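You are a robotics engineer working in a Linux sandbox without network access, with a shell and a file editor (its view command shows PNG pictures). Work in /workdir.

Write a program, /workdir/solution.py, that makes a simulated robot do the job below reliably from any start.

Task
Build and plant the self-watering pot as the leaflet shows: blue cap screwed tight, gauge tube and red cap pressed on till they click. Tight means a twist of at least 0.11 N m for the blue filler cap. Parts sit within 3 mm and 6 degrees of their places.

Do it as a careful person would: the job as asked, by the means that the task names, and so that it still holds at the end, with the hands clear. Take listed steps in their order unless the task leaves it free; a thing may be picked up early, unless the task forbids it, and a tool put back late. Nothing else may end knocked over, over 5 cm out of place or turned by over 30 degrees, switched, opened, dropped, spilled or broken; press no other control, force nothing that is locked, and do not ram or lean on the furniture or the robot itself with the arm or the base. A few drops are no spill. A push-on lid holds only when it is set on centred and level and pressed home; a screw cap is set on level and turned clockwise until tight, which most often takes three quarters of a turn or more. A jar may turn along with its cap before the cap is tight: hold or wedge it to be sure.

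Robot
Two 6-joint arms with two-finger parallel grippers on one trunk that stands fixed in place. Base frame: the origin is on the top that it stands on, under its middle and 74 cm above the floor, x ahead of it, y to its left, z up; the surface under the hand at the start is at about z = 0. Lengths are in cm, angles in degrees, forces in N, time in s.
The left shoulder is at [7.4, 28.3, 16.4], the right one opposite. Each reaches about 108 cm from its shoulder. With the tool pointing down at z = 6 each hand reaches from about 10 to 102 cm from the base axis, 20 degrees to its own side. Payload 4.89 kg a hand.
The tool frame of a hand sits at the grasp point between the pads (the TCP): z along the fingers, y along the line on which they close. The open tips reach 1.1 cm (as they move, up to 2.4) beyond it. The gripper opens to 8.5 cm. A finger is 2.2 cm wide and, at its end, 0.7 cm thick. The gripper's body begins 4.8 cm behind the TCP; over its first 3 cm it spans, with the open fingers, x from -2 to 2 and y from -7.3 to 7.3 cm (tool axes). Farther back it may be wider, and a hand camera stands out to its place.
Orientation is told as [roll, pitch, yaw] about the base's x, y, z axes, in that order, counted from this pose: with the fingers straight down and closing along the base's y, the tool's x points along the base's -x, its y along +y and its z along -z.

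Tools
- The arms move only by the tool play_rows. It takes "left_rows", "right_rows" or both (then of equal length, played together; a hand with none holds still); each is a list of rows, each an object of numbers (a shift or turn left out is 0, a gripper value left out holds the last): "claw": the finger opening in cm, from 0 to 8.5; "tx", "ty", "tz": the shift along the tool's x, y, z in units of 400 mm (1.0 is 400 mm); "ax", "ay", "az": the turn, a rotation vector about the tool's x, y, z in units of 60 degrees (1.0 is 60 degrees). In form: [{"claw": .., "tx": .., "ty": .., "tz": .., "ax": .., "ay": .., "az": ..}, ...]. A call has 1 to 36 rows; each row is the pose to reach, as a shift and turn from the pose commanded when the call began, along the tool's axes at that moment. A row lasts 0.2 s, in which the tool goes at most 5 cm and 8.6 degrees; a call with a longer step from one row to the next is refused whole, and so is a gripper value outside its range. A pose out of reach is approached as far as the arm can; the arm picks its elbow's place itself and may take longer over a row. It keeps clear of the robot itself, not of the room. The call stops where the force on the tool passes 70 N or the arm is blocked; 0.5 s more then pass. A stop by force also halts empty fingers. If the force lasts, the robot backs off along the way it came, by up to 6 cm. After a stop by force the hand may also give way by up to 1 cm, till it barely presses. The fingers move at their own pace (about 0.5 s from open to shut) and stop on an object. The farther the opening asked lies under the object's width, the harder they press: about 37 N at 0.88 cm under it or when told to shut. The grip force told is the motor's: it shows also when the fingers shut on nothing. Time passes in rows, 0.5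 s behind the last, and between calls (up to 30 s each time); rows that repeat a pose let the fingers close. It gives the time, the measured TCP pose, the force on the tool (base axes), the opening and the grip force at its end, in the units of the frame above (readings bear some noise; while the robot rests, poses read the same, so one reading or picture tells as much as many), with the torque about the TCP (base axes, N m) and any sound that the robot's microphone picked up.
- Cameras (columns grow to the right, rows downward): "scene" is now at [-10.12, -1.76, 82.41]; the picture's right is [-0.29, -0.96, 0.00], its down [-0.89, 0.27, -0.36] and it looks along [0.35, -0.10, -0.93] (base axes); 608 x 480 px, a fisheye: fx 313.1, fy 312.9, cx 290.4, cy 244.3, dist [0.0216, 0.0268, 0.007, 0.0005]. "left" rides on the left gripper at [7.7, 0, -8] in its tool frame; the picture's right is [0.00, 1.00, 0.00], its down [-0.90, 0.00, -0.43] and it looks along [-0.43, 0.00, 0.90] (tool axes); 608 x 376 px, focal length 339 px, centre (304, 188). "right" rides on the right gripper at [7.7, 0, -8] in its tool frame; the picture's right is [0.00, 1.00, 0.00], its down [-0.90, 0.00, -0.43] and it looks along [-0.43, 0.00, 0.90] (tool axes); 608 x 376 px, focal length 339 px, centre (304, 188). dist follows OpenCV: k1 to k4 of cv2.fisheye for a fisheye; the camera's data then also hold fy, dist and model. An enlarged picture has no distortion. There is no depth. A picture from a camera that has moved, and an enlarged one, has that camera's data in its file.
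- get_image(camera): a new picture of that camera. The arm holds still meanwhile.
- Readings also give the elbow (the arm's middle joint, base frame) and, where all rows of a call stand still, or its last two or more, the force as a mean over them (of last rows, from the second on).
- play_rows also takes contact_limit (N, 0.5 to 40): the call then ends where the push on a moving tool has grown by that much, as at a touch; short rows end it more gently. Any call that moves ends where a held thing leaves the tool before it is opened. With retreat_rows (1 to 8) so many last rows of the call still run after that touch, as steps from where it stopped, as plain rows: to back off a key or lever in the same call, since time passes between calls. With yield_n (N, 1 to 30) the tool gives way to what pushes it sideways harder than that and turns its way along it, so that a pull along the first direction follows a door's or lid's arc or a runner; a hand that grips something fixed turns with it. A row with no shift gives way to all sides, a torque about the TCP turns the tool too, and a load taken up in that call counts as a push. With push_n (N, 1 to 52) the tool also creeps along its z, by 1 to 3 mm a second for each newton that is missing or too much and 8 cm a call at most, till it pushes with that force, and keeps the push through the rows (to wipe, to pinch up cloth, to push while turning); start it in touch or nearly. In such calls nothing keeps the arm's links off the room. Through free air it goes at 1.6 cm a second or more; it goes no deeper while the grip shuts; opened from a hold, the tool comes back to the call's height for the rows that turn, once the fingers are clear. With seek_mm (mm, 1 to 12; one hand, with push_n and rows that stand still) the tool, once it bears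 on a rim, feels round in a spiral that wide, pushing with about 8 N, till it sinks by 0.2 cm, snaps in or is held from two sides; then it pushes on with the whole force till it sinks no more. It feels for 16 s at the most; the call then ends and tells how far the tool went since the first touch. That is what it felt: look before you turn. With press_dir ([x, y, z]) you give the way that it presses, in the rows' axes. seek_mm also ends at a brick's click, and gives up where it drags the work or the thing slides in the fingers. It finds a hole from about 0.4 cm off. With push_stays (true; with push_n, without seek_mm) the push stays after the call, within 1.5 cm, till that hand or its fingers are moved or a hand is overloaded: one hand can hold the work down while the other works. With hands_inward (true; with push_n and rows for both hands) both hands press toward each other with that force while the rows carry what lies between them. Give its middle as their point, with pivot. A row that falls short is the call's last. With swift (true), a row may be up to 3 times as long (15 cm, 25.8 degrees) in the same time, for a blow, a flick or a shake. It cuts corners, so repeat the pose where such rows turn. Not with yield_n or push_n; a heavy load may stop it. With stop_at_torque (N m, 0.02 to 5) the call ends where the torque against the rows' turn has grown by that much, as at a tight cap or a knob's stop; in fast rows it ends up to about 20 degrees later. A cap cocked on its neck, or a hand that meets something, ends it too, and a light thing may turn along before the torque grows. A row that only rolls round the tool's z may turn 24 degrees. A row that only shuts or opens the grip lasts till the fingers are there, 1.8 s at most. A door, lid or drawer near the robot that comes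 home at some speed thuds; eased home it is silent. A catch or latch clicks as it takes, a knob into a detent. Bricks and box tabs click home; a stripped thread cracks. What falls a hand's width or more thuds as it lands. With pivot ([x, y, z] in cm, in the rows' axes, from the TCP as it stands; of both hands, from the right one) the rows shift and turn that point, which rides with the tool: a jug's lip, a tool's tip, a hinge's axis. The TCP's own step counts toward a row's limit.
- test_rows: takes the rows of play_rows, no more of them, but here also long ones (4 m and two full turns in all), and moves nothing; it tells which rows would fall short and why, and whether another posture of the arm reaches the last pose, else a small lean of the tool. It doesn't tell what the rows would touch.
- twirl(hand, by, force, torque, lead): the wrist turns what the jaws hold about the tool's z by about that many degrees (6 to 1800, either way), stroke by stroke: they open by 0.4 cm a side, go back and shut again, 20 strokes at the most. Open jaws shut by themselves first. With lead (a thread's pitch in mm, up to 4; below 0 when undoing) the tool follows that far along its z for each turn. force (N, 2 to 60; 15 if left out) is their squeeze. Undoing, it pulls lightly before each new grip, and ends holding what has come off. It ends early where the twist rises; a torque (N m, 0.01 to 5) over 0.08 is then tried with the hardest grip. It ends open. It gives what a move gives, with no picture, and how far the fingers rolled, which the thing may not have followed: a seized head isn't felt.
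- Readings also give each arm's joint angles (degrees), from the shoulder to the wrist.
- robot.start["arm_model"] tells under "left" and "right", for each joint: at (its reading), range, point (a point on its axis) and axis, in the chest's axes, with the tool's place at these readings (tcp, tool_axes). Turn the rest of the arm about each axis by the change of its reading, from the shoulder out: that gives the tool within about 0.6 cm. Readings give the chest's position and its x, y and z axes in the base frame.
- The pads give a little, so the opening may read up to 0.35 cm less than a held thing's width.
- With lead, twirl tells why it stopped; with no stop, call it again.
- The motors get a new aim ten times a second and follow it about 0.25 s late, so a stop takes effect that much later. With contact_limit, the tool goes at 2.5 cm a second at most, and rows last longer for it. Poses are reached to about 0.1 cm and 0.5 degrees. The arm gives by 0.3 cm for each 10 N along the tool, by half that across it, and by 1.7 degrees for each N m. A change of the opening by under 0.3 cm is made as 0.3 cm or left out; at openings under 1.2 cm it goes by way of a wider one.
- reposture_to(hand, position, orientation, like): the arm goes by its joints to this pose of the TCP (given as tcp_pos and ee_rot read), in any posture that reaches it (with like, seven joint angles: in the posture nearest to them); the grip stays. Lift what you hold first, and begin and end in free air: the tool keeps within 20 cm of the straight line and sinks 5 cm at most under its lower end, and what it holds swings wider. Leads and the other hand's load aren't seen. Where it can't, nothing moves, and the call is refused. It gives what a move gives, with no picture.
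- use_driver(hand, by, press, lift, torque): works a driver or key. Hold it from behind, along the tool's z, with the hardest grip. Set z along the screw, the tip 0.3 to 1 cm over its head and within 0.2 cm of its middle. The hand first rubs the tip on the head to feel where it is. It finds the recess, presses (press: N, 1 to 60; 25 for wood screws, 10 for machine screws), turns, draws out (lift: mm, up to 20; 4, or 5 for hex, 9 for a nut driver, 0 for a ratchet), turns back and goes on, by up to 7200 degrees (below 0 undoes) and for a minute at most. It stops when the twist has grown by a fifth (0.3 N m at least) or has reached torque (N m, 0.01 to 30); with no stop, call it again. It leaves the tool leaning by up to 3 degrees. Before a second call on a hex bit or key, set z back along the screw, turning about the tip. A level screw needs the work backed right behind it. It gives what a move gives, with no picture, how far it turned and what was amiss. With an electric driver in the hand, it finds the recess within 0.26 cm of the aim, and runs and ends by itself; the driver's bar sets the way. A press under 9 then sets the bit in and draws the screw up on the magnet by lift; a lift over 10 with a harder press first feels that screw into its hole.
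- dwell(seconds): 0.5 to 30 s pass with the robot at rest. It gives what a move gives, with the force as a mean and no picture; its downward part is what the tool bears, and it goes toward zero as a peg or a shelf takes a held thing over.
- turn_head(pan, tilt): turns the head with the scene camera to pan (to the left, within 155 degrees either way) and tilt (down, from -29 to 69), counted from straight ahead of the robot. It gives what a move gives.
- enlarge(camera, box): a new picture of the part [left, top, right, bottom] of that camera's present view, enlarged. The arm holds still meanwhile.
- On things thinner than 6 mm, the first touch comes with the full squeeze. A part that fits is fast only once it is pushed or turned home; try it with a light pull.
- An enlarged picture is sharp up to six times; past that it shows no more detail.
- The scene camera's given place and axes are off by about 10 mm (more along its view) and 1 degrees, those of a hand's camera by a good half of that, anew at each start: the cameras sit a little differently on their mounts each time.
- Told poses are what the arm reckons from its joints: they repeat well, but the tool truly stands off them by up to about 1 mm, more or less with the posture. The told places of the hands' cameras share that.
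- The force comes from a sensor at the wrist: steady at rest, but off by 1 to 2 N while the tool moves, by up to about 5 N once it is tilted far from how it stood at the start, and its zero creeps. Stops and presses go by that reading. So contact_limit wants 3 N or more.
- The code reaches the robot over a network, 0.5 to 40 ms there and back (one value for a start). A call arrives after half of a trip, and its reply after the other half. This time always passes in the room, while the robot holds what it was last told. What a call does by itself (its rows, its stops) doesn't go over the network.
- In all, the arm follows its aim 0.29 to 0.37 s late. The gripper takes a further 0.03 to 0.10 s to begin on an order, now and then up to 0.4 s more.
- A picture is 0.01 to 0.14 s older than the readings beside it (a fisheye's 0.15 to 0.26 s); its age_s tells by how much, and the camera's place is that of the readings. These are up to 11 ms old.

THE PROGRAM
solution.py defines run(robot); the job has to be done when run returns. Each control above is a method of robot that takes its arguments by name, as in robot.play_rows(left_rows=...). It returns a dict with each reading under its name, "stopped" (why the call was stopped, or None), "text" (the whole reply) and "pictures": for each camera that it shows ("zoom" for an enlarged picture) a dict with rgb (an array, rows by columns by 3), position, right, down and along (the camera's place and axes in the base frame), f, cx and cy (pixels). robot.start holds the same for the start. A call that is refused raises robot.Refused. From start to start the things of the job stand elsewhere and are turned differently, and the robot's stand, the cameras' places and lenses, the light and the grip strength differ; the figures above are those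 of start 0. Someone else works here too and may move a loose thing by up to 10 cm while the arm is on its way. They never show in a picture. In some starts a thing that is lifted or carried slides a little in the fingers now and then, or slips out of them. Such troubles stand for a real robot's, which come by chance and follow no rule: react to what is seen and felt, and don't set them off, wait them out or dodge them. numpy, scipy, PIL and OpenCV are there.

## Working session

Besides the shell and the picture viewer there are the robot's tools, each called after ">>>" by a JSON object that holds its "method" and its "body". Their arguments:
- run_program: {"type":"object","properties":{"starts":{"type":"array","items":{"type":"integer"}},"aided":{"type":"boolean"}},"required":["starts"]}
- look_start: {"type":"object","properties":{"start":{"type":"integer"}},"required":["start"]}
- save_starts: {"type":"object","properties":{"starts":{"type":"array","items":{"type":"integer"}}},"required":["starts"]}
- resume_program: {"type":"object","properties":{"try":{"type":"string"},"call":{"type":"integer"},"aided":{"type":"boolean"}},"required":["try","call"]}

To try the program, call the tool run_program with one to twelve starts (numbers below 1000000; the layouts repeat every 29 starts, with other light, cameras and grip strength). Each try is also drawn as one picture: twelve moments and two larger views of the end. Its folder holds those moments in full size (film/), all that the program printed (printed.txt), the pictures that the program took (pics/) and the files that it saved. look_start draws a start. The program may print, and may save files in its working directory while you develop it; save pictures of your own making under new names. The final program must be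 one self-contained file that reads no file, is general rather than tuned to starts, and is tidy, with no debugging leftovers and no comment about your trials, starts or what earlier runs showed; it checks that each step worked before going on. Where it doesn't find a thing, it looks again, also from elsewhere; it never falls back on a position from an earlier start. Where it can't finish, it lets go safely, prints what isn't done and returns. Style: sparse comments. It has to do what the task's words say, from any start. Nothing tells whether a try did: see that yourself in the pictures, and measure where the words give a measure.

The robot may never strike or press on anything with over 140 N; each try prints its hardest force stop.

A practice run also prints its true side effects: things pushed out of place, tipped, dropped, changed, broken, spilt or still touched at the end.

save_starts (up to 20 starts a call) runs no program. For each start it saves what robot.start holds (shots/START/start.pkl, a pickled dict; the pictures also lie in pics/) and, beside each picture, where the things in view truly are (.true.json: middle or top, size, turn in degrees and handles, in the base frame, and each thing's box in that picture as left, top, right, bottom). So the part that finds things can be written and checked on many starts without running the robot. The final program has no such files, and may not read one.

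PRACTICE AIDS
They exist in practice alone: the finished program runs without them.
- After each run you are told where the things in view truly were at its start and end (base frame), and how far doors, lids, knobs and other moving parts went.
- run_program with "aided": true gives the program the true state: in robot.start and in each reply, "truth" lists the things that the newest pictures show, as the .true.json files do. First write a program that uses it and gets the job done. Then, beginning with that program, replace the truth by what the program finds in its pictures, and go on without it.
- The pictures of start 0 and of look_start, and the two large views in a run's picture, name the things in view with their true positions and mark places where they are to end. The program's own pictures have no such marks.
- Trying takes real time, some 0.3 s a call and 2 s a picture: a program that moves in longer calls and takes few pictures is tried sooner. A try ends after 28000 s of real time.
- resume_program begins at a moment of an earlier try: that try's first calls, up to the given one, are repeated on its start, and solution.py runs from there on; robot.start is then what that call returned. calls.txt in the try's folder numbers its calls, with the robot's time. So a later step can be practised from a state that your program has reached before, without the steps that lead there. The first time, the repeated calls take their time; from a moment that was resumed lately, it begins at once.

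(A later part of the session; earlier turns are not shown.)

```bash
cd /workdir && ls && wc -l src/*.py dev/*.py && cat dev/build.sh && cat src/a_head.py src/b_shape.py src/c_kit.py
```

```text
dev
pics
runs
shots
solution.py
src
start0
   80 src/a_head.py
  120 src/b_shape.py
   67 src/c_kit.py
  161 src/d_view.py
   98 src/e_find.py
  138 src/f_arm.py
  173 src/g_scene.py
  369 src/h_job.py
   62 dev/ba.py
   46 dev/base0.py
   12 dev/e1.py
   28 dev/e2.py
   14 dev/e3.py
   30 dev/e4.py
   23 dev/e5.py
   16 dev/g1.py
   23 dev/g2.py
    7 dev/g3.py
   42 dev/geo.py
   10 dev/lib.py
   23 dev/meas.py
   17 dev/mont.py
    9 dev/rig0.py
    5 dev/showlog.py
    9 dev/sub.py
   14 dev/t1.py
   19 dev/t_c.py
   22 dev/t_f.py
   25 dev/t_f2.py
   18 dev/t_grip.py
    7 dev/t_m.py
   33 dev/t_p.py
   10 dev/t_s.py
   59 dev/trace.py
   26 dev/x1.py
 1815 total
#!/bin/bash
# build.sh [extra files...]
cd /workdir; cat src/*.py "$@" > solution.py; python3 -c "import ast;ast.parse(open('solution.py').read())" && wc -l solution.py
"""Builds and plants the self-watering pot. Lengths are in cm, angles in degrees, poses are 4x4 matrices."""
from copy import copy
from functools import cached_property

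import cv2
import numpy as np
from scipy.ndimage import gaussian_filter1d
from scipy.optimize import least_squares
from scipy.spatial.transform import Rotation

UP = np.array([0.0, 0.0, 1.0])
FINGERS_DOWN = np.diag([-1.0, 1.0, -1.0])


class Trouble(Exception):
    """A step did not work out."""


# ---------------------------------------------------------------- poses

def pose(p=(0, 0, 0), R=None):
    T = np.eye(4)
    T[:3, 3] = p
    if R is not None:
        T[:3, :3] = R
    return T


def turn(vector):
    return Rotation.from_rotvec(vector, degrees=True).as_matrix()


def turn_vector(R):
    return Rotation.from_matrix(R).as_rotvec(degrees=True)


def flat(x, y, z, yaw=0.0):
    return pose((x, y, z), turn(yaw * UP))


def apply(T, X):
    return np.asarray(X, float) @ T[:3, :3].T + T[:3, 3]


def inv(T):
    return pose(-T[:3, :3].T @ T[:3, 3], T[:3, :3].T)


def shifted(T, by):
    return pose(T[:3, 3] + by, T[:3, :3])


def nudged(T, d):
    return pose(T[:3, 3] + d[:3], turn(d[3:]) @ T[:3, :3])


def unit(v):
    v = np.asarray(v, float)
    return v / np.maximum(np.linalg.norm(v, axis=-1, keepdims=True), 1e-9)


def angle(a, b):
    return float(np.degrees(np.arccos(np.clip(unit(a) @ unit(b), -1, 1))))


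def swing(a, b):
    """The shortest turn that takes direction a to direction b."""
    return turn(unit(np.cross(a, b)) * angle(a, b))


def heading(v):
    return float(np.degrees(np.arctan2(v[1], v[0])))


def wrap(a):
    return (a + 180) % 360 - 180


def gap(A, B):
    return float(np.linalg.norm(A[:3, 3] - B[:3, 3]))


# ---------------------------------------------------------------- shapes

class Shape:
    """Turned bodies (x, y, outline of (r, z) from the foot outward and up) and boxes, with their visible edges.

    paint is the colour (see tint) that the shape has between two heights.
    """
    CELL = 0.02

    def __init__(self, lathes=(), boxes=(), lines=(), rings=(), skin=(), spacing=0.1, clear=False, paint=None):
        self.lathes = [(np.array([x, y]), np.array(outline, float)) for x, y, outline in lathes]
        self.boxes = [(np.array(lo, float), np.array(hi, float)) for lo, hi in boxes]
        self.skin, self.spacing, self.clear, self.paint = skin, spacing, clear, paint
        creases = [(*centre, *b) for centre, outline in self.lathes
                   for a, b, c in zip(np.roll(outline, 1, 0), outline, np.roll(outline, -1, 0))
                   if b[0] > 0.05 and angle(b - a, c - b) > 20]
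        parts = [self.circle(*c) for c in [*creases, *rings]] + [self.line(a, b) for a, b in lines]
        self.points, self.tangents = (np.vstack([p[i] for p in parts] or [np.zeros((0, 3))]) for i in (0, 1))
        self.sections = [self.section(outline) for _, outline in self.lathes]

    def circle(self, x, y, r, z):
        a = np.linspace(0, 2 * np.pi, int(np.clip(6.3 * r / self.spacing, 8, 90)), endpoint=False)
        return np.c_[x + r * np.cos(a), y + r * np.sin(a), 0 * a + z], np.c_[-np.sin(a), np.cos(a), 0 * a]

    def line(self, a, b):
        a, b = np.array(a, float), np.array(b, float)
        n = max(1, int(np.linalg.norm(b - a) / self.spacing))
        return a + np.outer((np.arange(n) + 0.5) / n, b - a), np.tile(unit(b - a), (n, 1))

    def section(self, outline):
        cells = np.round((outline + (0, 0.2 - outline[:, 1].min())) / self.CELL).astype(np.int32)
        grid = np.zeros(cells.max(0)[::-1] + 10, np.uint8)
        cv2.fillPoly(grid, [cells], 1)
        return cv2.erode(grid, np.ones((3, 3), np.uint8)) > 0

    @cached_property
    def cloud(self):
        """Points all over the surface."""
        parts = [self.points, *self.skin]
        for centre, outline in self.lathes:
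            for a, b in zip(outline, np.roll(outline, -1, 0)):
                parts += [self.circle(*centre, r, z)[0] for r, z in between(a, b, 0.2) if r > 0.05]
        for lo, hi in self.boxes:
            grid = np.stack(np.meshgrid(*(between(a, b, 0.25) for a, b in zip(lo, hi))), -1).reshape(-1, 3)
            parts.append(grid[((grid == lo) | (grid == hi)).any(1) & ~self.contains(grid)])
        return np.vstack(parts)

    @cached_property
    def ball(self):
        """The middle and the radius of a ball around the shape."""
        middle = (self.cloud.min(0) + self.cloud.max(0)) / 2
        return middle, float(np.linalg.norm(self.cloud - middle, axis=1).max())

    def painted(self, eye, count=200):
        """Points of the painted part that can be seen from eye."""
        X = self.cloud[(self.cloud[:, 2] >= self.paint[1]) & (self.cloud[:, 2] <= self.paint[2])]
        X = np.random.default_rng(0).permutation(X)[:3 * count]
        return X[~self.hides(X, eye)][:count]

    def edges(self, eye):
        """Points and directions of the creases and of the outline seen from eye."""
        parts = [(self.points, self.tangents)]
        for centre, outline in self.lathes:
            away = eye[:2] - centre
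            for (r0, z0), (r1, z1) in zip(outline, outline[1:]):
                if z1 - z0 < 0.25 or r0 < 0.05:
                    continue
                c = (r0 + (r1 - r0) / (z1 - z0) * (eye[2] - z0)) / max(np.hypot(*away), 1e-6)
                for a in np.arctan2(away[1], away[0]) + np.arccos(c) * np.array([1, -1]) if abs(c) < 1 else ():
                    out = np.array([np.cos(a), np.sin(a)])
                    parts.append(self.line((*(centre + r0 * out), z0), (*(centre + r1 * out), z1)))
        return np.vstack([p[0] for p in parts]), np.vstack([p[1] for p in parts])

    def contains(self, X):
        inside = np.zeros(X.shape[:-1], bool)
        for (centre, outline), grid in zip(self.lathes, self.sections):
            r = np.hypot(X[..., 0] - centre[0], X[..., 1] - centre[1]) / self.CELL + 0.5
            z = (X[..., 2] + 0.2 - outline[:, 1].min()) / self.CELL + 0.5
            near = (r < grid.shape[1]) & (z >= 0) & (z < grid.shape[0])
            inside[near] |= grid[z[near].astype(int), r[near].astype(int)]
        for lo, hi in self.boxes:
            within = True
            for i in range(3):
                within = within & (X[..., i] > lo[i] + 0.03) & (X[..., i] < hi[i] - 0.03)
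            inside |= within
        return inside

    def hides(self, X, eye):
        steps = np.r_[np.arange(0.06, 1.5, 0.07), np.arange(1.5, 6, 0.14), np.arange(6, 18, 0.3)]
        return self.contains((X[:, None] + unit(eye - X)[:, None] * steps[:, None]).astype(np.float32)).any(1)


def between(a, b, step):
    return np.linspace(a, b, int(np.linalg.norm(np.subtract(b, a)) / step) + 2)


def tip_depth(width):
    """How far the finger tips reach beyond the TCP at this opening."""
    return float(np.sqrt(5.75 ** 2 - (width / 2 - 0.55) ** 2) - 3.3)


def hand_boxes(width):
    """The half of the hand at positive y, from the pad to the wrist, as corners in the tool's axes."""
    y, tip = width / 2, tip_depth(width)
    return np.array([((-1.1, y, tip - 3.8), (1.1, y + 0.75, tip)),
                     ((-0.8, y + 0.7, tip - 4.2), (0.8, y + 1.35, tip - 0.65)),
                     ((-1.5, y + 0.2, tip - 5), (1.5, y + 1.7, tip - 3.7)),
                     ((-1.9, 0.7 * y, -9.5), (1.9, y + 3.4, tip - 4.2)),
                     ((-1.9, y, -9.5), (1.9, min(7.5, y + 4.7), tip - 5.2)),
                     ((-1.9, 0, -10), (1.9, 7.5, -4.8)),
                     ((-5.6, 0, -16), (3.9, 3.9, -8.2)),
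                     ((3.8, 0, -12.6), (10, 1.5, -8)),
                     ((-8, 0, -30), (8, 8, -16))])


def fingers(width):
    boxes = hand_boxes(width)[:5] + np.array([[-0.08], [0.08]])
    return Shape(boxes=[*boxes, *np.sort(boxes * (1, -1, 1), axis=1)])


# ---------------------------------------------------------------- the kit

def turned(outline, **more):
    return Shape([(0, 0, outline)], **more)


def rectangle(x, y, z):
    corners = [(x, y, z), (-x, y, z), (-x, -y, z), (x, -y, z)]
    return list(zip(corners, corners[1:] + corners[:1]))


def walls(outer, inner, top):
    (X, Y), (x, y) = outer, inner
    return [((-X, -Y, 0), (X, -y, top)), ((-X, y, 0), (X, Y, top)), ((-X, -Y, 0), (-x, Y, top)), ((x, -Y, 0), (X, Y, top))]


def leaf(stalk, tip, half):
    stalk, rib = np.array(stalk), np.subtract(tip, stalk)
    rim = [(0, 0.3), (0.1, 0.77), (0.3, 1), (0.5, 0.98), (0.75, 0.71), (1, 0)]
    sides = [[stalk + t * rib + w * s * unit(np.cross(rib, UP)) for t, w in rim] for s in (half, -half)]
    return [(stalk + 0.1 * rib, tip)] + [piece for side in sides for piece in zip(side, side[1:])]


WHITE, YELLOW, GREY, BLACK = (0, -0.02, 5.4), (0.2, -0.8, 4.9), (-0.03, 0.04, 4.6), (0, 0, 4.2)
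GREEN, BLUE, RED = (-0.4, -0.46, 4.75), (-0.36, 0.48, 4.6), (0.9, -0.1, 4.6)
WOOD, LEAF = (0.22, -0.38, 5.0), (-0.1, -0.18, 4.2)

TANK_RIM, TRAY_FLOOR = 5.6, 0.4
POT_AT, GAUGE_AT, FILLER_AT = (-4.0, 0.0), (2.0, 2.8), (5.2, -2.0)
TANK_SOCKETS = [(*POT_AT, [(0.95, 0.8), (0.95, 1.7), (0.69, 1.7), (0.55, 1.52), (0.55, 0.8)]),
                (*GAUGE_AT, [(1.29, 0.8), (1.29, 1.8), (1.02, 1.8), (0.89, 1.55), (0.89, 0.8)])]
TANK_WALLS = (walls((8.5, 5.25), (7.9, 4.65), 5.4) + walls((8.5, 5.25), (8.1, 4.85), TANK_RIM)
              + [((x - 0.5, y - 0.5, 0), (x + 0.5, y + 0.5, 4.5)) for (x, y, _), _ in rectangle(7.4, 4.15, 0)])
TANK_LINES = (rectangle(8.5, 5.25, TANK_RIM) + rectangle(8.1, 4.85, TANK_RIM) + rectangle(7.9, 4.65, 5.4)
              + [(a, (*a[:2], 0.4)) for a, _ in rectangle(8.5, 5.25, TANK_RIM)])
DECK_COLLARS = [(*POT_AT, [(2.9, 0), (2.9, 1.1), (2.66, 1.1), (2.54, 0.98), (2.54, -0.5)]),
                (*GAUGE_AT, [(0.63, 0), (0.63, 0.8), (0.5, 0.95), (0.36, 0.95), (0.36, -0.5)]),
                (*FILLER_AT, [(1.13, 0), (1.13, 1.2), (0.86, 1.2), (0.76, 1.1), (0.76, -0.5)])]
DECK_PLATE = [((-7.8, -4.55, -0.5), (7.8, 4.55, 0))]
LEAVES = [((0, -0.05, 7.41), (-0.63, -3.52, 6.14), 1.12), ((0, -0.1, 8.17), (0.7, 4.14, 6.59), 1.4)]

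TANK = Shape(TANK_SOCKETS, TANK_WALLS, TANK_LINES, spacing=0.25)
SOCKETS = Shape(TANK_SOCKETS, TANK_WALLS)
DECK = Shape(DECK_COLLARS, DECK_PLATE, rectangle(7.8, 4.55, 0) + rectangle(7.8, 4.55, -0.5), spacing=0.25,
             paint=(GREY, -0.5, 1.2))
COLLARS = Shape(DECK_COLLARS, DECK_PLATE)
WICK = turned([(0, 0), (0.41, 0), (0.5, 0.13), (0.5, 2.67), (0.41, 2.8), (0, 2.8)], spacing=0.07, paint=(WHITE, 0, 2.8))
FLOAT = turned([(0, 0), (0.7, 0), (0.8, 0.15), (0.8, 2.25), (0.71, 2.4), (0.165, 2.4), (0.165, 7.2), (0.08, 7.5), (0, 7.5)],
               paint=(YELLOW, 0, 2.4))
STRAINER = turned([(0, 0), (0.62, 0), (0.7, 0.1), (0.7, 2.4), (1.08, 2.4), (1.08, 3.3), (0.62, 3.3), (0.62, 2.4), (0, 2.4)],
                  paint=(GREEN, 2.5, 3.3))
BLUE_CAP = turned([(1.17, 0), (1.49, 0), (1.49, 2.14), (1.35, 2.3), (0, 2.3), (0, 2.05), (1.17, 2.05)], paint=(BLUE, 0, 2.3))
TUBE = turned([(0.92, 0), (0.92, 4.88), (0.84, 5.0), (0.67, 5.0), (0.67, 0)], clear=True,
              rings=[(0, 0, 0.92, 2.97), (0, 0, 0.92, 3.79)])
RED_CAP = turned([(0.95, 0), (1.22, 0), (1.22, 1.2), (1.05, 1.4), (0, 1.4), (0, 1.1), (0.95, 1.1)], paint=(RED, 0, 1.4))
POT = turned([(0.56, 0), (2.1, 0), (2.47, 3.1), (2.8, 3.1), (2.8, 4.3), (2.26, 4.3), (2.15, 4.2), (1.82, 0.5), (0.56, 0.5)],
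             spacing=0.2, paint=(BLACK, 0, 4.3))
PLANT = turned([(0, 0), (1.71, 0), (2.05, 2.7), (2.05, 4.85), (1.9, 5.05), (0, 5.05)], spacing=0.2, paint=(LEAF, 5.2, 9),
               lines=[line for blade in LEAVES for line in leaf(*blade)],
               skin=[between(*line, 0.2) for stalk, tip, half in LEAVES for share in (0.25, 0.5, 0.75)
                     for line in leaf(stalk, tip, share * half)[1:]])
TRAY = Shape(lines=rectangle(14.5, 12.5, 1.6) + rectangle(14.2, 12.2, 1.6), spacing=0.3)
HOLDERS = [turned([(bore + 0.62, 0), (bore + 0.62, h), (bore + 0.1, h), (bore, h - 0.1), (bore, 0)], paint=(WOOD, h, h))
           for bore, h in ((0.58, 0.9), (0.78, 1.0), (0.88, 1.0), (0.98, 1.2))]
TABLE = np.array([(8.0, -62.0), (66.0, 62.0)])
```

```bash
cd /workdir && cat src/d_view.py src/e_find.py
```

```text
# ---------------------------------------------------------------- pictures

class View:
    """One picture of a hand's camera with the pose that the tool had."""

    def __init__(self, picture, tool, mount, blockers=()):
        self.rgb, self.tool, self.pose, self.blockers = picture["rgb"], tool, tool @ mount, list(blockers)
        self.f, self.centre = picture["f"], np.array([picture["cx"], picture["cy"]]) - 0.5
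        self.size = np.array(self.rgb.shape[1::-1])
        self.slopes = {}

    def project(self, X):
        c = apply(inv(self.pose), X)
        return self.centre + self.f * c[..., :2] / np.maximum(c[..., 2:], 1e-3)

    def ray(self, uv):
        d = (np.asarray(uv, float) - self.centre) / self.f
        return unit(np.concatenate([d, np.ones_like(d[..., :1])], -1)) @ self.pose[:3, :3].T

    def on_plane(self, uv, z):
        d, start = self.ray(uv), self.pose[:3, 3]
        return start + d * (z - start[2]) / np.minimum(d[..., 2:], -1e-3)

    def shows(self, X, others=(), margin=4):
        uv = self.project(X)
        seen = ((uv > margin) & (uv < self.size - 1 - margin)).all(-1)
        for shape, T in [*others, *((shape, self.tool @ held) for shape, held in self.blockers)]:
            if not shape.clear:
                seen[seen] = ~shape.hides(apply(inv(T), X[seen]), apply(inv(T), self.pose[:3, 3]))
        return seen

    def painted(self, shape, T, others=()):
        """How well the picture has the shape's colour where the shape would show, from 0 to 1."""
        X = apply(T, shape.painted(apply(inv(T), self.pose[:3, 3]))) if shape.paint else np.zeros((0, 3))
        X = X[self.shows(X, others)]
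        return float(likeness(sample(self.rgb, self.project(X)[None]), shape.paint[0]).mean()) if len(X) else 1.0

    def slope(self, blur):
        """Image gradients, scaled so that a sharp step reads as its relative contrast."""
        blur = round(1.4 ** round(np.log(blur) / np.log(1.4)), 2)
        if blur not in self.slopes:
            smooth = cv2.GaussianBlur(np.log(self.rgb.astype(np.float32) + 30), (0, 0), blur)
            gain = 2.5 * np.hypot(blur, 0.9) / 8
            self.slopes[blur] = [cv2.Sobel(smooth, -1, i, 1 - i, scale=gain) for i in (1, 0)]
        return self.slopes[blur]


def sample(image, uv):
    uv = uv.astype(np.float32)
    return cv2.remap(image, uv[..., 0], uv[..., 1], cv2.INTER_LINEAR, borderMode=cv2.BORDER_REPLICATE)


def tint(rgb):
    """Redness and blueness against green, and brightness, all on a log scale."""
    r, g, b = np.moveaxis(np.log(rgb.astype(np.float32) + 12), -1, 0)
    return np.stack([r - g, b - g, (r + g + b) / 3], -1)


def likeness(rgb, colour):
    spread = 0.1 + 0.22 * np.hypot(*colour[:2])
    return np.exp(-0.5 * (((tint(rgb) - colour) / (spread, spread, 0.55)) ** 2).sum(-1)).astype(np.float32)


class Probe:
    """The picture's edges that lie across a shape's edges, within reach of where the shape is thought to be."""
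    HALF = 24

    def __init__(self, view, shape, T, reach, others=()):
        camera = view.pose[:3, 3]
        local, along = shape.edges(apply(inv(T), camera))
        X, along = apply(T, local), along @ T[:3, :3].T
        seen = view.shows(X, [(shape, T), *others]) & (np.abs((unit(X - camera) * along).sum(1)) < 0.97)
        self.view, self.local, self.points = view, local[seen], X[seen]
        X, along = X[seen], along[seen]
        self.across = unit(np.cross(X - camera, along))
        self.pixel = float(np.linalg.norm(apply(T, shape.points.mean(0)) - camera) / view.f)
        self.step = max(reach / self.HALF, 0.4 * self.pixel)
        self.strength = self.offset = np.zeros((len(X), 2 * self.HALF + 1))
        if len(X):
            self.scan(view, X, along)

    def scan(self, view, X, along):
        offsets = np.arange(-self.HALF, self.HALF + 1) * self.step
        uv = view.project(X[:, None] + self.across[:, None] * offsets[:, None])
        t = unit(view.project(X + 0.01 * along) - view.project(X))[:, None].astype(np.float32)
        gx, gy = (sample(g, uv) for g in view.slope(max(1.0, 0.8 * self.step / self.pixel)))
        normal = np.linalg.norm(gx * t[..., 1:] - gy * t[..., :1], axis=-1)
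        tangent = np.linalg.norm(gx * t[..., :1] + gy * t[..., 1:], axis=-1)
        before, after = np.roll(normal, 1, 1), np.roll(normal, -1, 1)
        peak = (normal > before) & (normal >= after) & ((uv > 2) & (uv < view.size - 3)).all(-1)
        peak[:, [0, -1]] = False
        clean = np.maximum(normal - 1.5 * tangent, 0)
        self.strength = peak * clean ** 2 / (clean ** 2 + 0.07 ** 2)
        self.offset = offsets + self.step * 0.5 * (before - after) / np.minimum(before - 2 * normal + after, -1e-9)

    def lever(self, origin):
        """How a shift and a turn about origin move each edge across itself."""
        return np.c_[self.across, np.radians(np.cross(self.points - origin, self.across))]

    def nearest(self, expected, width):
        """The best edge near each expected offset, and the trust in it."""
        trust = self.strength * np.exp(-0.5 * ((self.offset - expected[:, None]) / width) ** 2)
        best = trust.argmax(1)[:, None]
        return np.take_along_axis(self.offset, best, 1)[:, 0], np.take_along_axis(trust, best, 1)[:, 0]

    def merit(self, expected, width):
        cells = max(width / self.step, 0.7)
        field = np.minimum(gaussian_filter1d(self.strength, cells, 1, mode="constant") * cells * 2.5, 1)
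        field = np.pad(field - 0.5 * field.mean(1, keepdims=True), ((0, 0), (1, 1)))
        index = np.clip(np.rint(expected / self.step).astype(int) + self.HALF + 1, 0, field.shape[1] - 1)
        return np.take_along_axis(field, index, 1).sum(0)


def settle(probes, levers, leeway, pull, widths):
    """Least squares on the nearest edges; leeway is each unknown's spread about pull."""
    d = np.zeros(len(leeway))
    for width in widths:
        H, g = np.eye(len(d)), pull / np.maximum(leeway, 1e-9)
        for probe, J in zip(probes, levers):
            spread = max(width, 0.9 * probe.pixel)
            offset, trust = probe.nearest(J @ d, spread)
            weighted = (J * leeway).T * trust / (3 * spread) ** 2
            H, g = H + weighted @ (J * leeway), g + weighted @ offset
        d = np.linalg.solve(H, g) * leeway
    return d


def hunt(probes, levers, leeway, reach):
    """Random search for the shift and turn that lay the most edges on edges."""
    random = np.random.default_rng(0)
    best, spread = np.zeros((1, len(leeway))), 1.0
    for width, count in ((reach / 10, 2500), (reach / 16, 1000), (reach / 24, 1000)):
        tries = best[random.integers(len(best), size=count)] + spread * random.normal(size=(count, len(leeway)))
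        tries = np.vstack([best, tries]) * (leeway > 0)
        merit = sum(p.merit(J @ (tries * leeway).T, width) for p, J in zip(probes, levers))
        merit = merit / max(1, sum(len(J) for J in levers)) - 0.003 * (tries ** 2).sum(1)
        best, spread = tries[np.argsort(-merit)[:25]], spread * 0.3
    return best[0] * leeway


def fit(shape, T, views, leeway, reach=0.5, others=(), pivot=(0, 0, 0), axes=np.eye(3)):
    """The pose near T that suits the views, and the share of edges found there.

    leeway is the expected error of T: three shifts along these axes and three turns about them at pivot.
    """
    leeway, total = np.array(leeway, float), np.zeros(6)
    T = T @ pose(pivot)
    axes = np.kron(np.eye(2), axes)
    for i, span in enumerate([reach] * (reach > 0.15) + [min(reach, 0.25), 0.1]):
        probes = [Probe(view, shape, T @ inv(pose(pivot)), span, others) for view in views]
        levers = [p.lever(T[:3, 3]) @ axes for p in probes]
        if i == 0 and reach > 0.15:
            d = hunt(probes, levers, leeway, span)
        else:
            d = settle(probes, levers, leeway, -total, span * np.array([0.3, 0.25, 0.2, 0.15, 0.15, 0.15]))
        T, total = nudged(T, axes @ d), total + d
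    found = [p.nearest(J @ d, max(0.025, 1.2 * p.pixel))[1] for p, J in zip(probes, levers)]
    count = sum(map(len, found))
    return T @ inv(pose(pivot)), float(sum(map(np.sum, found)) / max(count, 40))


# ---------------------------------------------------------------- finding things

class Plan:
    """A picture laid flat on level planes, to search it for shapes seen from above."""

    def __init__(self, view, cell):
        self.view, self.cell, self.layers = view, cell, {}
        corners = view.on_plane(np.array([[0, 0], [1, 0], [0, 1], [1, 1]]) * view.size, 0)[:, :2]
        near = np.maximum(corners.min(0), TABLE[0])
        far = np.maximum(np.minimum(corners.max(0), TABLE[1]), near + 1)
        self.grid = np.stack(np.meshgrid(*(np.arange(a, b, cell) for a, b in zip(near, far))), -1)
        blur = max(0.5, 0.4 * cell * view.f / view.pose[2, 3])
        self.rgb = cv2.GaussianBlur(view.rgb.astype(np.float32), (0, 0), blur)

    def layer(self, z, kind):
        """At height z, the likeness to a colour, or the cosine or sine of twice the edges' angle."""
        if z not in self.layers:
            uv = self.view.project(np.dstack([self.grid, np.full(self.grid.shape[:2], z)]))
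            rgb = sample(self.rgb, uv)
            gx, gy = (cv2.Sobel(np.log(rgb + 30), -1, i, 1 - i, scale=0.33) for i in (1, 0))
            xx, yy, xy = (gx * gx).sum(-1), (gy * gy).sum(-1), (gx * gy).sum(-1)
            weight = ((uv > 2) & (uv < self.view.size - 3)).all(-1) / (xx + yy + 0.15 ** 2)
            waves = [cv2.GaussianBlur((m * weight).astype(np.float32), (0, 0), 0.7) for m in (yy - xx, -2 * xy)]
            self.layers[z] = {"rgb": rgb, "cos": waves[0], "sin": waves[1]}
        layer = self.layers[z]
        if kind not in layer:
            layer[kind] = likeness(layer["rgb"], kind)
        return layer[kind]

    def mean(self, X, weights, kind):
        """The weighted mean of a layer over the points X, for every shift of them."""
        heights = np.round(X[:, 2].max() - np.round(X[:, 2].max() - X[:, 2]), 1)
        cells = np.rint(X[:, :2] / self.cell).astype(int)
        half, total = np.abs(cells).max(), 0
        for z in np.unique(heights):
            kernel = np.zeros((2 * half + 1,) * 2, np.float32)
            np.add.at(kernel, tuple(cells[heights == z].T[::-1] + half), weights[heights == z] / len(X))
            total = total + cv2.filter2D(self.layer(z, kind), -1, kernel, borderType=cv2.BORDER_CONSTANT)
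        return total

    def search(self, shape, rest, yaws=(0,), count=4, apart=1.0):
        """The likeliest poses, with their scores, of a shape that lies as rest does, turned by one of the yaws."""
        above = apply(inv(rest), 1e3 * UP)
        local, along = shape.edges(above)
        along = along @ rest[:3, :3].T
        seen = (shape.clear | ~shape.hides(local, above)) & (np.abs(along[:, 2]) < 0.7)
        local, double = local[seen], 2 * np.arctan2(along[seen, 1], along[seen, 0])
        patch = shape.painted(above) if shape.paint else ()
        best, which = np.full(self.grid.shape[:2], -1.0), np.zeros(self.grid.shape[:2])
        for yaw in yaws:
            T, phase = flat(0, 0, 0, yaw) @ rest, double + 2 * np.radians(yaw)
            score = self.mean(apply(T, local), np.cos(phase), "cos") + self.mean(apply(T, local), np.sin(phase), "sin")
            if len(patch):
                score = score * self.mean(apply(T, patch), np.ones(len(patch)), shape.paint[0])
            which[score > best] = yaw
            best = np.maximum(best, score)
        found = []
        for _ in range(count):
            row, column = np.unravel_index(best.argmax(), best.shape)
            found.append((float(best[row, column]), flat(*self.grid[row, column], 0, which[row, column]) @ rest))
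            cv2.circle(best, (int(column), int(row)), int(apart / self.cell), -1, -1)
        return found


def tank_in(view, yaws=range(0, 180, 3), heights=(0,), inside=(SOCKETS, np.eye(4))):
    """The tank's pose and the quality of the fit; what is inside tells its ends apart."""
    loose = np.array([0.3, 0.3, 0.3, 0.7, 0.7, 1.5])
    T = Plan(view, 0.25).search(TANK, np.eye(4), yaws, 1)[0][1]
    rim = view.project(apply(T, TANK_RIM * UP))
    starts = [pose(view.on_plane(rim, TANK_RIM + z) - TANK_RIM * UP, T[:3, :3]) for z in heights]
    T = max((fit(TANK, T, [view], loose, 0.7) for T in starts), key=lambda found: found[1])[0]
    shape, within = inside
    T = max((T, T @ flat(0, 0, 0, 180)), key=lambda way: fit(shape, way @ within, [view], (0.1, 0.1, 0, 0, 0, 0), 0.3)[1])
    return fit(TANK, T, [view], loose / 2, 0.15, [(shape, T @ within)])


def level(T, z=None):
    """The upright pose nearest to T."""
    return flat(*T[:2, 3], T[2, 3] if z is None else z, heading(T[:3, 0]))


def camera_error(views, tanks):
    """How a camera truly sits on its mount, where the tank stands, and the misfit, from the tank's pose in each view."""
    marks = np.array([a for a, _ in rectangle(8.3, 5, TANK_RIM)] + [(*POT_AT, 1.7), (*GAUGE_AT, 1.8)])
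    seen = [apply(inv(view.pose) @ tank, marks) for view, tank in zip(views, tanks)]

    def unpack(x):
        return pose(x[:3], turn(x[3:6])), nudged(level(tanks[0], 0), np.r_[x[6:8], 0, 0, 0, x[8]])

    def misfit(x):
        error, T = unpack(x)
        expected = [apply(inv(view.pose @ error) @ T, marks) for view in views]
        return np.ravel([(a[:, :2] / a[:, 2:] - b[:, :2] / b[:, 2:]) * b[:, 2:] for a, b in zip(expected, seen)])

    solved = least_squares(lambda x: np.r_[misfit(x), 0.03 * x[:6]], np.zeros(9))
    return *unpack(solved.x), float(np.abs(misfit(solved.x)).max())
```

```bash
cd /workdir && cat src/f_arm.py src/g_scene.py
```

```text
# ---------------------------------------------------------------- arms

WRIST, WRIST_RADIUS = (0, 0, -24.2), 24.3


def aimed(yaw, direction=-UP):
    """The tool's axes: fingers down at this yaw, then swung to point along direction."""
    return swing(-UP, direction) @ turn(yaw * UP) @ FINGERS_DOWN


def yaw_of(R):
    return heading(-(swing(R[:, 2], -UP) @ R)[:, 0])


class Arm:
    """One arm with its gripper and its camera."""

    def __init__(self, rig, name):
        self.rig, self.name = rig, name
        start = rig.robot.start
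        model = start["arm_model"][name]
        joints = np.array(model["point"]) + start["chest position"]
        self.base = joints[0, :2]
        self.side = float(np.sign(self.base[1]))
        self.offset = abs((np.array(model["tcp"]) - model["point"][0]) @ model["axis"][1])
        self.lens = start["pictures"][name]
        axes = np.array([self.lens["right"], self.lens["down"], self.lens["along"]], float).T
        self.mount = inv(self.tool) @ pose(self.lens["position"], Rotation.from_matrix(axes).as_matrix())
        self.load, self.failed = [], []

    def reading(self, what):
        return self.rig.readings[f"{self.name}_{what}"]

    @property
    def tool(self):
        R = Rotation.from_euler("xyz", self.reading("ee_rot"), degrees=True).as_matrix()
        return pose(self.reading("tcp_pos"), R @ FINGERS_DOWN)

    @property
    def width(self):
        return float(self.reading("width"))

    def wrist(self, T):
        """How far the wrist stands from the arm's base, and the heading of the arm's plane."""
        away = apply(T, WRIST)[:2] - self.base
        far = np.hypot(*away)
        return far, heading(away) + self.side * np.degrees(np.arcsin(min(1, self.offset / far)))

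    def twist(self, T):
        """The roll of the last joint from the middle of its range."""
        return wrap(yaw_of(T[:3, :3]) - self.wrist(T)[1])

    def path(self, A, B, step=4.4, turn_step=8.0):
        """Poses from A to B that ease in and out, within the wrist's range and round the arm's own base."""
        a, b = (self.wrist(T)[1] + self.twist(T) for T in (A, B))
        sweep = abs(b - a) + angle(A[:3, 2], B[:3, 2])
        n = int(np.ceil(max(gap(A, B) / step, sweep / turn_step, 1e-6)))
        nearest, poses = min(WRIST_RADIUS, self.wrist(A)[0], self.wrist(B)[0]), []
        for s in np.arange(1, n + 1) / n if n < 3 else np.r_[0.4, np.arange(1, n), n - 0.45, n - 0.12, n] / n:
            T = pose(A[:3, 3] + s * (B[:3, 3] - A[:3, 3]), aimed(a + s * (b - a), A[:3, 2] + s * (B[:3, 2] - A[:3, 2])))
            outward = unit((*(apply(T, WRIST)[:2] - self.base), 0))
            poses.append(shifted(T, outward * max(0, nearest - self.wrist(T)[0])))
        return poses

    def rows(self, poses, claw=None):
        rows, back = [], inv(self.tool)
        for T in poses:
            step = back @ T
            values = np.r_[step[:3, 3] / 40, turn_vector(step[:3, :3]) / 60]
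            rows.append(dict(zip(("tx", "ty", "tz", "ax", "ay", "az"), map(float, values))))
            if claw is not None:
                rows[-1]["claw"] = float(np.clip(claw, 0, 8.5))
        return {f"{self.name}_rows": rows}

    def play(self, poses, claw=None, **options):
        return self.rig.call("play_rows", **self.rows(poses, claw), **options)

    def move(self, goal, claw=None, step=4.4, **options):
        """Goes straight to goal and comes to rest; returns why it stopped short, or None."""
        for _ in range(6):
            poses = self.path(self.tool, goal, step)
            turned_far = [np.linalg.norm(turn_vector(self.tool[:3, :3].T @ T[:3, :3])) > 165 for T in poses[:34]]
            leg = poses[:(turned_far + [True]).index(True)]
            stopped = self.play(leg + leg[-1:] * 2, claw, **options)["stopped"]
            if stopped or len(leg) == len(poses) and gap(self.tool, goal) < 0.3:
                return stopped
        return "out of reach"

    def go(self, goal, claw=None, **options):
        stopped = self.move(goal, claw, **options)
        if stopped:
            raise Trouble(f"the {self.name} hand did not get there ({stopped})")

    def grip(self, width):
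        self.play([self.tool] * 3, width)

    def reaches(self, T):
        text = self.rig.call("test_rows", **self.rows(self.path(self.tool, T, 15, 25)))["text"]
        return "every row is in reach" in text

    def picture(self, around=None, radius=None):
        """The whole view, or the part of it enlarged that holds a ball of this radius."""
        if around is None:
            picture = self.rig.call("get_image", camera=self.name)["pictures"][self.name]
        else:
            lens = self.lens
            size = np.array(lens["rgb"].shape[1::-1])
            c = apply(inv(self.tool @ self.mount), around)
            half = size / 2 * np.clip(lens["f"] * radius * np.linalg.norm(c) / c[2] ** 2 / (size[1] / 2), 1 / 6, 1)
            middle = np.clip((lens["cx"], lens["cy"]) + lens["f"] * c[:2] / c[2], half, size - half)
            box = [int(round(v)) for v in (*(middle - half), *(middle + half))]
            picture = self.rig.call("enlarge", camera=self.name, box=box)["pictures"]["zoom"]
        return View(picture, self.tool, self.mount, [(fingers(self.width), np.eye(4)), *self.load])

    def eyeing(self, X, distance, yaw, lean=25.0, aside=0.0):
        """The tool's pose that has X in mid-picture, or aside of it; at a lean of 25 the camera looks straight down."""
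        R = turn(yaw * UP) @ turn((0, lean, 0)) @ FINGERS_DOWN
        return pose(X - R @ apply(self.mount, (aside, 0, distance)), R)


class Rig:
    """The robot with its latest readings."""

    def __init__(self, robot):
        self.robot, self.readings, self.sounds = robot, robot.start, []
        self.arms = [Arm(self, "left"), Arm(self, "right")]

    def call(self, name, **arguments):
        try:
            reply = getattr(self.robot, name)(**arguments)
        except self.robot.Refused as refusal:
            raise Trouble(f"{name} was refused ({refusal})") from refusal
        if "left_tcp_pos" in reply:
            self.readings = reply
        self.sounds += [line for line in reply["text"].splitlines() if line.startswith("heard")]
        return reply


# ---------------------------------------------------------------- what stands where

class Part:
    """A piece of the kit, its seat on its base, and how to hold it.

    entries are the heights over the seat at which it has to pass a narrow place. The jaws take it across
    width, between the heights of zone, and reach no lower than lowest.
    """

    def __init__(self, name, shape, base=None, seat=(0, 0, 0), entries=(), width=0.0, zone=(0, 0), lowest=0.0,
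                 grip_at=(0, 0), keyed=False):
        self.name, self.shape, self.base, self.seat, self.entries = name, shape, base, pose(seat), entries
        self.width, self.zone, self.lowest, self.keyed = width, zone, lowest, keyed
        self.axis = np.array([*grip_at, 0.0])
        self.pose, self.placed = None, False

    def spun(self, yaw):
        """A turn about the axis that the jaws close on."""
        return flat(*self.axis, yaw) @ pose(-self.axis)


class Scene:
    """The parts and the furniture, as far as they have been seen."""

    def __init__(self):
        tank = self.tank = Part("tank", TANK)
        wick = Part("wick", WICK, tank, (*POT_AT, 0.8), [0.9], 1.0, (0.15, 2.65), 1.25)
        bob = Part("float", FLOAT, tank, (*GAUGE_AT, 0.8), [1.0], 0.33, (2.6, 7.2), 5.2)
        deck = self.deck = Part("deck", DECK, tank, (0, 0, 5.1), [3.7, 1.0], 5.8, (0, 1.1), 0.2, POT_AT, keyed=True)
        strainer = Part("strainer", STRAINER, deck, (*FILLER_AT, -1.2), [2.4], 2.16, (2.4, 3.3), 2.55)
        blue = self.blue = Part("blue cap", BLUE_CAP, deck, (*FILLER_AT, 0.15), [1.95], 2.98, (0, 2.14), 0.7)
        tube = self.tube = Part("gauge tube", TUBE, deck, (*GAUGE_AT, 0), [3.2, 0.95], 1.84, (0, 4.88), 2.6)
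        red = self.red = Part("red cap", RED_CAP, tube, (0, 0, 3.9), [1.1], 2.44, (0, 1.2), 0.2)
        pot = Part("inner pot", POT, deck, (*POT_AT, -2.0), [3.1], 5.6, (3.1, 4.3), 3.3)
        plant = self.plant = Part("plant", PLANT, pot, (0, 0, 0.5), [3.8], 4.1, (2.7, 4.85), 4.0, keyed=True)
        self.parts = [wick, bob, deck, strainer, blue, tube, red, pot, plant]
        self.trays, self.holders = [], []
        tank.placed = True

    def things(self, *but, near=None):
        """Shapes and poses of what can hide or obstruct something."""
        things = self.holders + [(p.shape, p.pose) for p in [self.tank, *self.parts] if p.pose is not None and p not in but]
        return [(shape, T) for shape, T in things if near is None or gap(T, near) < shape.ball[1] + 14]

    def floor(self, X):
        height = np.zeros(np.shape(X)[:-1])
        for T in self.trays:
            height = np.where((np.abs(apply(inv(T), X)[..., :2]) < (14.4, 12.4)).all(-1), TRAY_FLOOR, height)
        return height

    def headroom(self, X):
        """The least height of points over the floor, and over the leaflet that leans back behind all things."""
        behind = [T[0, 3] + 15 for T in self.trays] + [T[0, 3] + 3 for _, T in self.things()]
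        return float((X[..., 2] - np.maximum(self.floor(X), (X[..., 0] - max(behind)) * 1.4)).min())

    def skyline(self, *but):
        """The highest points of all things."""
        things = self.things(*but) + [(TRAY, T) for T in self.trays]
        return tops(np.vstack([apply(T, shape.cloud) for shape, T in things]))

    def shift_assembly(self, motion):
        for part in [self.tank, *self.parts]:
            if part.placed:
                part.pose = motion @ part.pose


def tops(X):
    X = X[np.argsort(-X[:, 2])]
    return X[np.unique(np.rint(X[:, 0] / 0.15) * 1e4 + np.rint(X[:, 1] / 0.15), return_index=True)[1]]


# ---------------------------------------------------------------- choosing a grasp

YAWS = range(0, 360, 15)


def corners(boxes):
    X = np.array([[box[i, 0], side * box[j, 1], box[k, 2]] for box in boxes for side in (1, -1) for i, j, k in np.ndindex(2, 2, 2)])
    return X


def grasps(part):
    """Poses of the tool in the part's axes, best first, each with a cost for how poorly it holds."""
    tip, found = tip_depth(part.width), []
    pad = np.array([(x, 0, z) for x in (-1.1, 1.1) for z in (tip, tip - 3.8)])
    line = np.outer(np.arange(*part.zone, 0.02), UP)
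    for lean in (0, 8, 16, 24, 32, 45, 60, 75, 90):
        for R in [turn((0, s * lean, 0)) @ FINGERS_DOWN for s in ((1, -1) if lean else (1,))]:
            for x, back in ((0, 0), (0.5, 0), (-0.5, 0), (0, 0.4), (0, 0.8), (0.8, 0), (-0.8, 0)):
                for rise in (0, 0.3, 0.7):
                    point = np.array([x, 0, tip - back])
                    G = pose((part.lowest + rise - ((pad - point) @ R.T)[:, 2].min()) * UP - R @ point, R)
                    touch = apply(inv(G), line)
                    length = 0.02 * ((np.abs(touch[:, 0]) < 1.0) & (touch[:, 2] < tip - 0.03)).sum()
                    if length > 0.4 and (lean or not back):
                        found.append((lean / 25 + 0.8 / length + abs(x), shifted(G, part.axis)))
    return sorted(found, key=lambda grasp: grasp[0])


class Site:
    """The room around a part at one pose, for a hand that comes from above."""

    def __init__(self, scene, part, T, seat=False):
        self.scene, self.part, self.pose, self.marks = scene, part, T, None
        if seat:
            marks = apply(part.base.pose, part.base.shape.points)
            reach = np.hypot(*part.shape.points[:, :2].T).max() + 1
            marks = marks[(np.hypot(*(marks - T[:3, 3])[:, :2].T) < reach) & (marks[:, 2] > T[2, 3] + 0.5)]
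            self.marks = marks[::1 + len(marks) // 40]
        own = part.shape.cloud[np.hypot(*(part.shape.cloud - part.axis)[:, :2].T) > part.width / 2 + 0.03]
        X = np.vstack([scene.skyline(part), tops(apply(T, own))])
        self.cloud = X[np.hypot(*(X - apply(T, part.axis))[:, :2].T) < 16]

    def room(self, tool, spare=0.8):
        """How near the hand comes to anything while it closes from so much wider than the part."""
        both = np.array([hand_boxes(self.part.width), hand_boxes(min(8.5, self.part.width + spare))])
        boxes = np.stack([both[:, :, 0].min(0), both[:, :, 1].max(0)], 1)
        outline = apply(tool, corners(boxes))
        bottom, room = outline[:, 2].min(), min(1.0, 3 * self.scene.headroom(outline))
        X = self.cloud[self.cloud[:, 2] > bottom - 0.4]
        X = np.vstack([X, *(X[X[:, 2] - down > bottom] - down * UP for down in (0.7, 1.5, 3, 5))])
        X = apply(inv(tool), X)
        X[:, 1] = np.abs(X[:, 1])
        for lo, hi in boxes if room > 0 else ():
            near = X[((X > lo - 1) & (X < hi + 1)).all(1)]
            outside = np.maximum(np.maximum(lo - near, near - hi), 0) * (1, 1, 3)
            room = min(room, np.linalg.norm(outside, axis=1).min(initial=1.0))
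        return room

    def cost(self, arm, G):
        tool = self.pose @ G
        lean, twist = angle(tool[:3, 2], -UP), abs(arm.twist(tool))
        if arm.wrist(tool)[0] < WRIST_RADIUS or twist > 160 or lean > 70:
            return np.inf
        room = self.room(tool)
        if room < 0.08:
            return np.inf
        failed = sum(gap(tool, T) < 1 and angle(tool[:3, 0], T[:3, 0]) < 40 for T in arm.failed)
        return 0.3 / room - 0.3 + (lean / 45) ** 2 + (twist / 200) ** 2 + 3 * failed + self.blindness(arm, tool)

    def blindness(self, arm, tool):
        """A cost for how little of the seat the camera sees with the part held over it."""
        if self.marks is None:
            return 0.0
        rise = (self.part.entries[0] + 1) * UP
        camera = shifted(tool, rise) @ arm.mount
        ahead = apply(inv(camera), self.marks)
        seen = (np.abs(ahead[:, :2]) < ahead[:, 2:] * (0.85, 0.52)).all(1)
        for shape, T in [*self.scene.things(self.part, near=self.pose), (self.part.shape, shifted(self.pose, rise))]:
            if not shape.clear:
                seen[seen] = ~shape.hides(apply(inv(T), self.marks[seen]), apply(inv(T), camera[:3, 3]))
        return 0.3 / (seen.mean() + 0.08) - 0.3

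    def costs(self, arm, G):
        return np.array([self.cost(arm, self.part.spun(yaw) @ G) for yaw in YAWS])


def choose_grasp(arm, source, target):
    """The tool's pose in the part's axes that serves best to take it from source to target, or None."""
    part, options = source.part, []
    for poor, G in grasps(part):
        if len(options) >= 12 or options and poor > min(cost for cost, _ in options):
            break
        costs = source.costs(arm, G)
        if np.isfinite(costs.min()):
            there = target.costs(arm, G)
            costs += there if part.keyed else there.min()
            if np.isfinite(costs.min()):
                options.append((poor + costs.min(), part.spun(YAWS[costs.argmin()]) @ G))
    options.sort(key=lambda option: option[0])
    return next((G for _, G in options if arm.reaches(source.pose @ G)), None)
```

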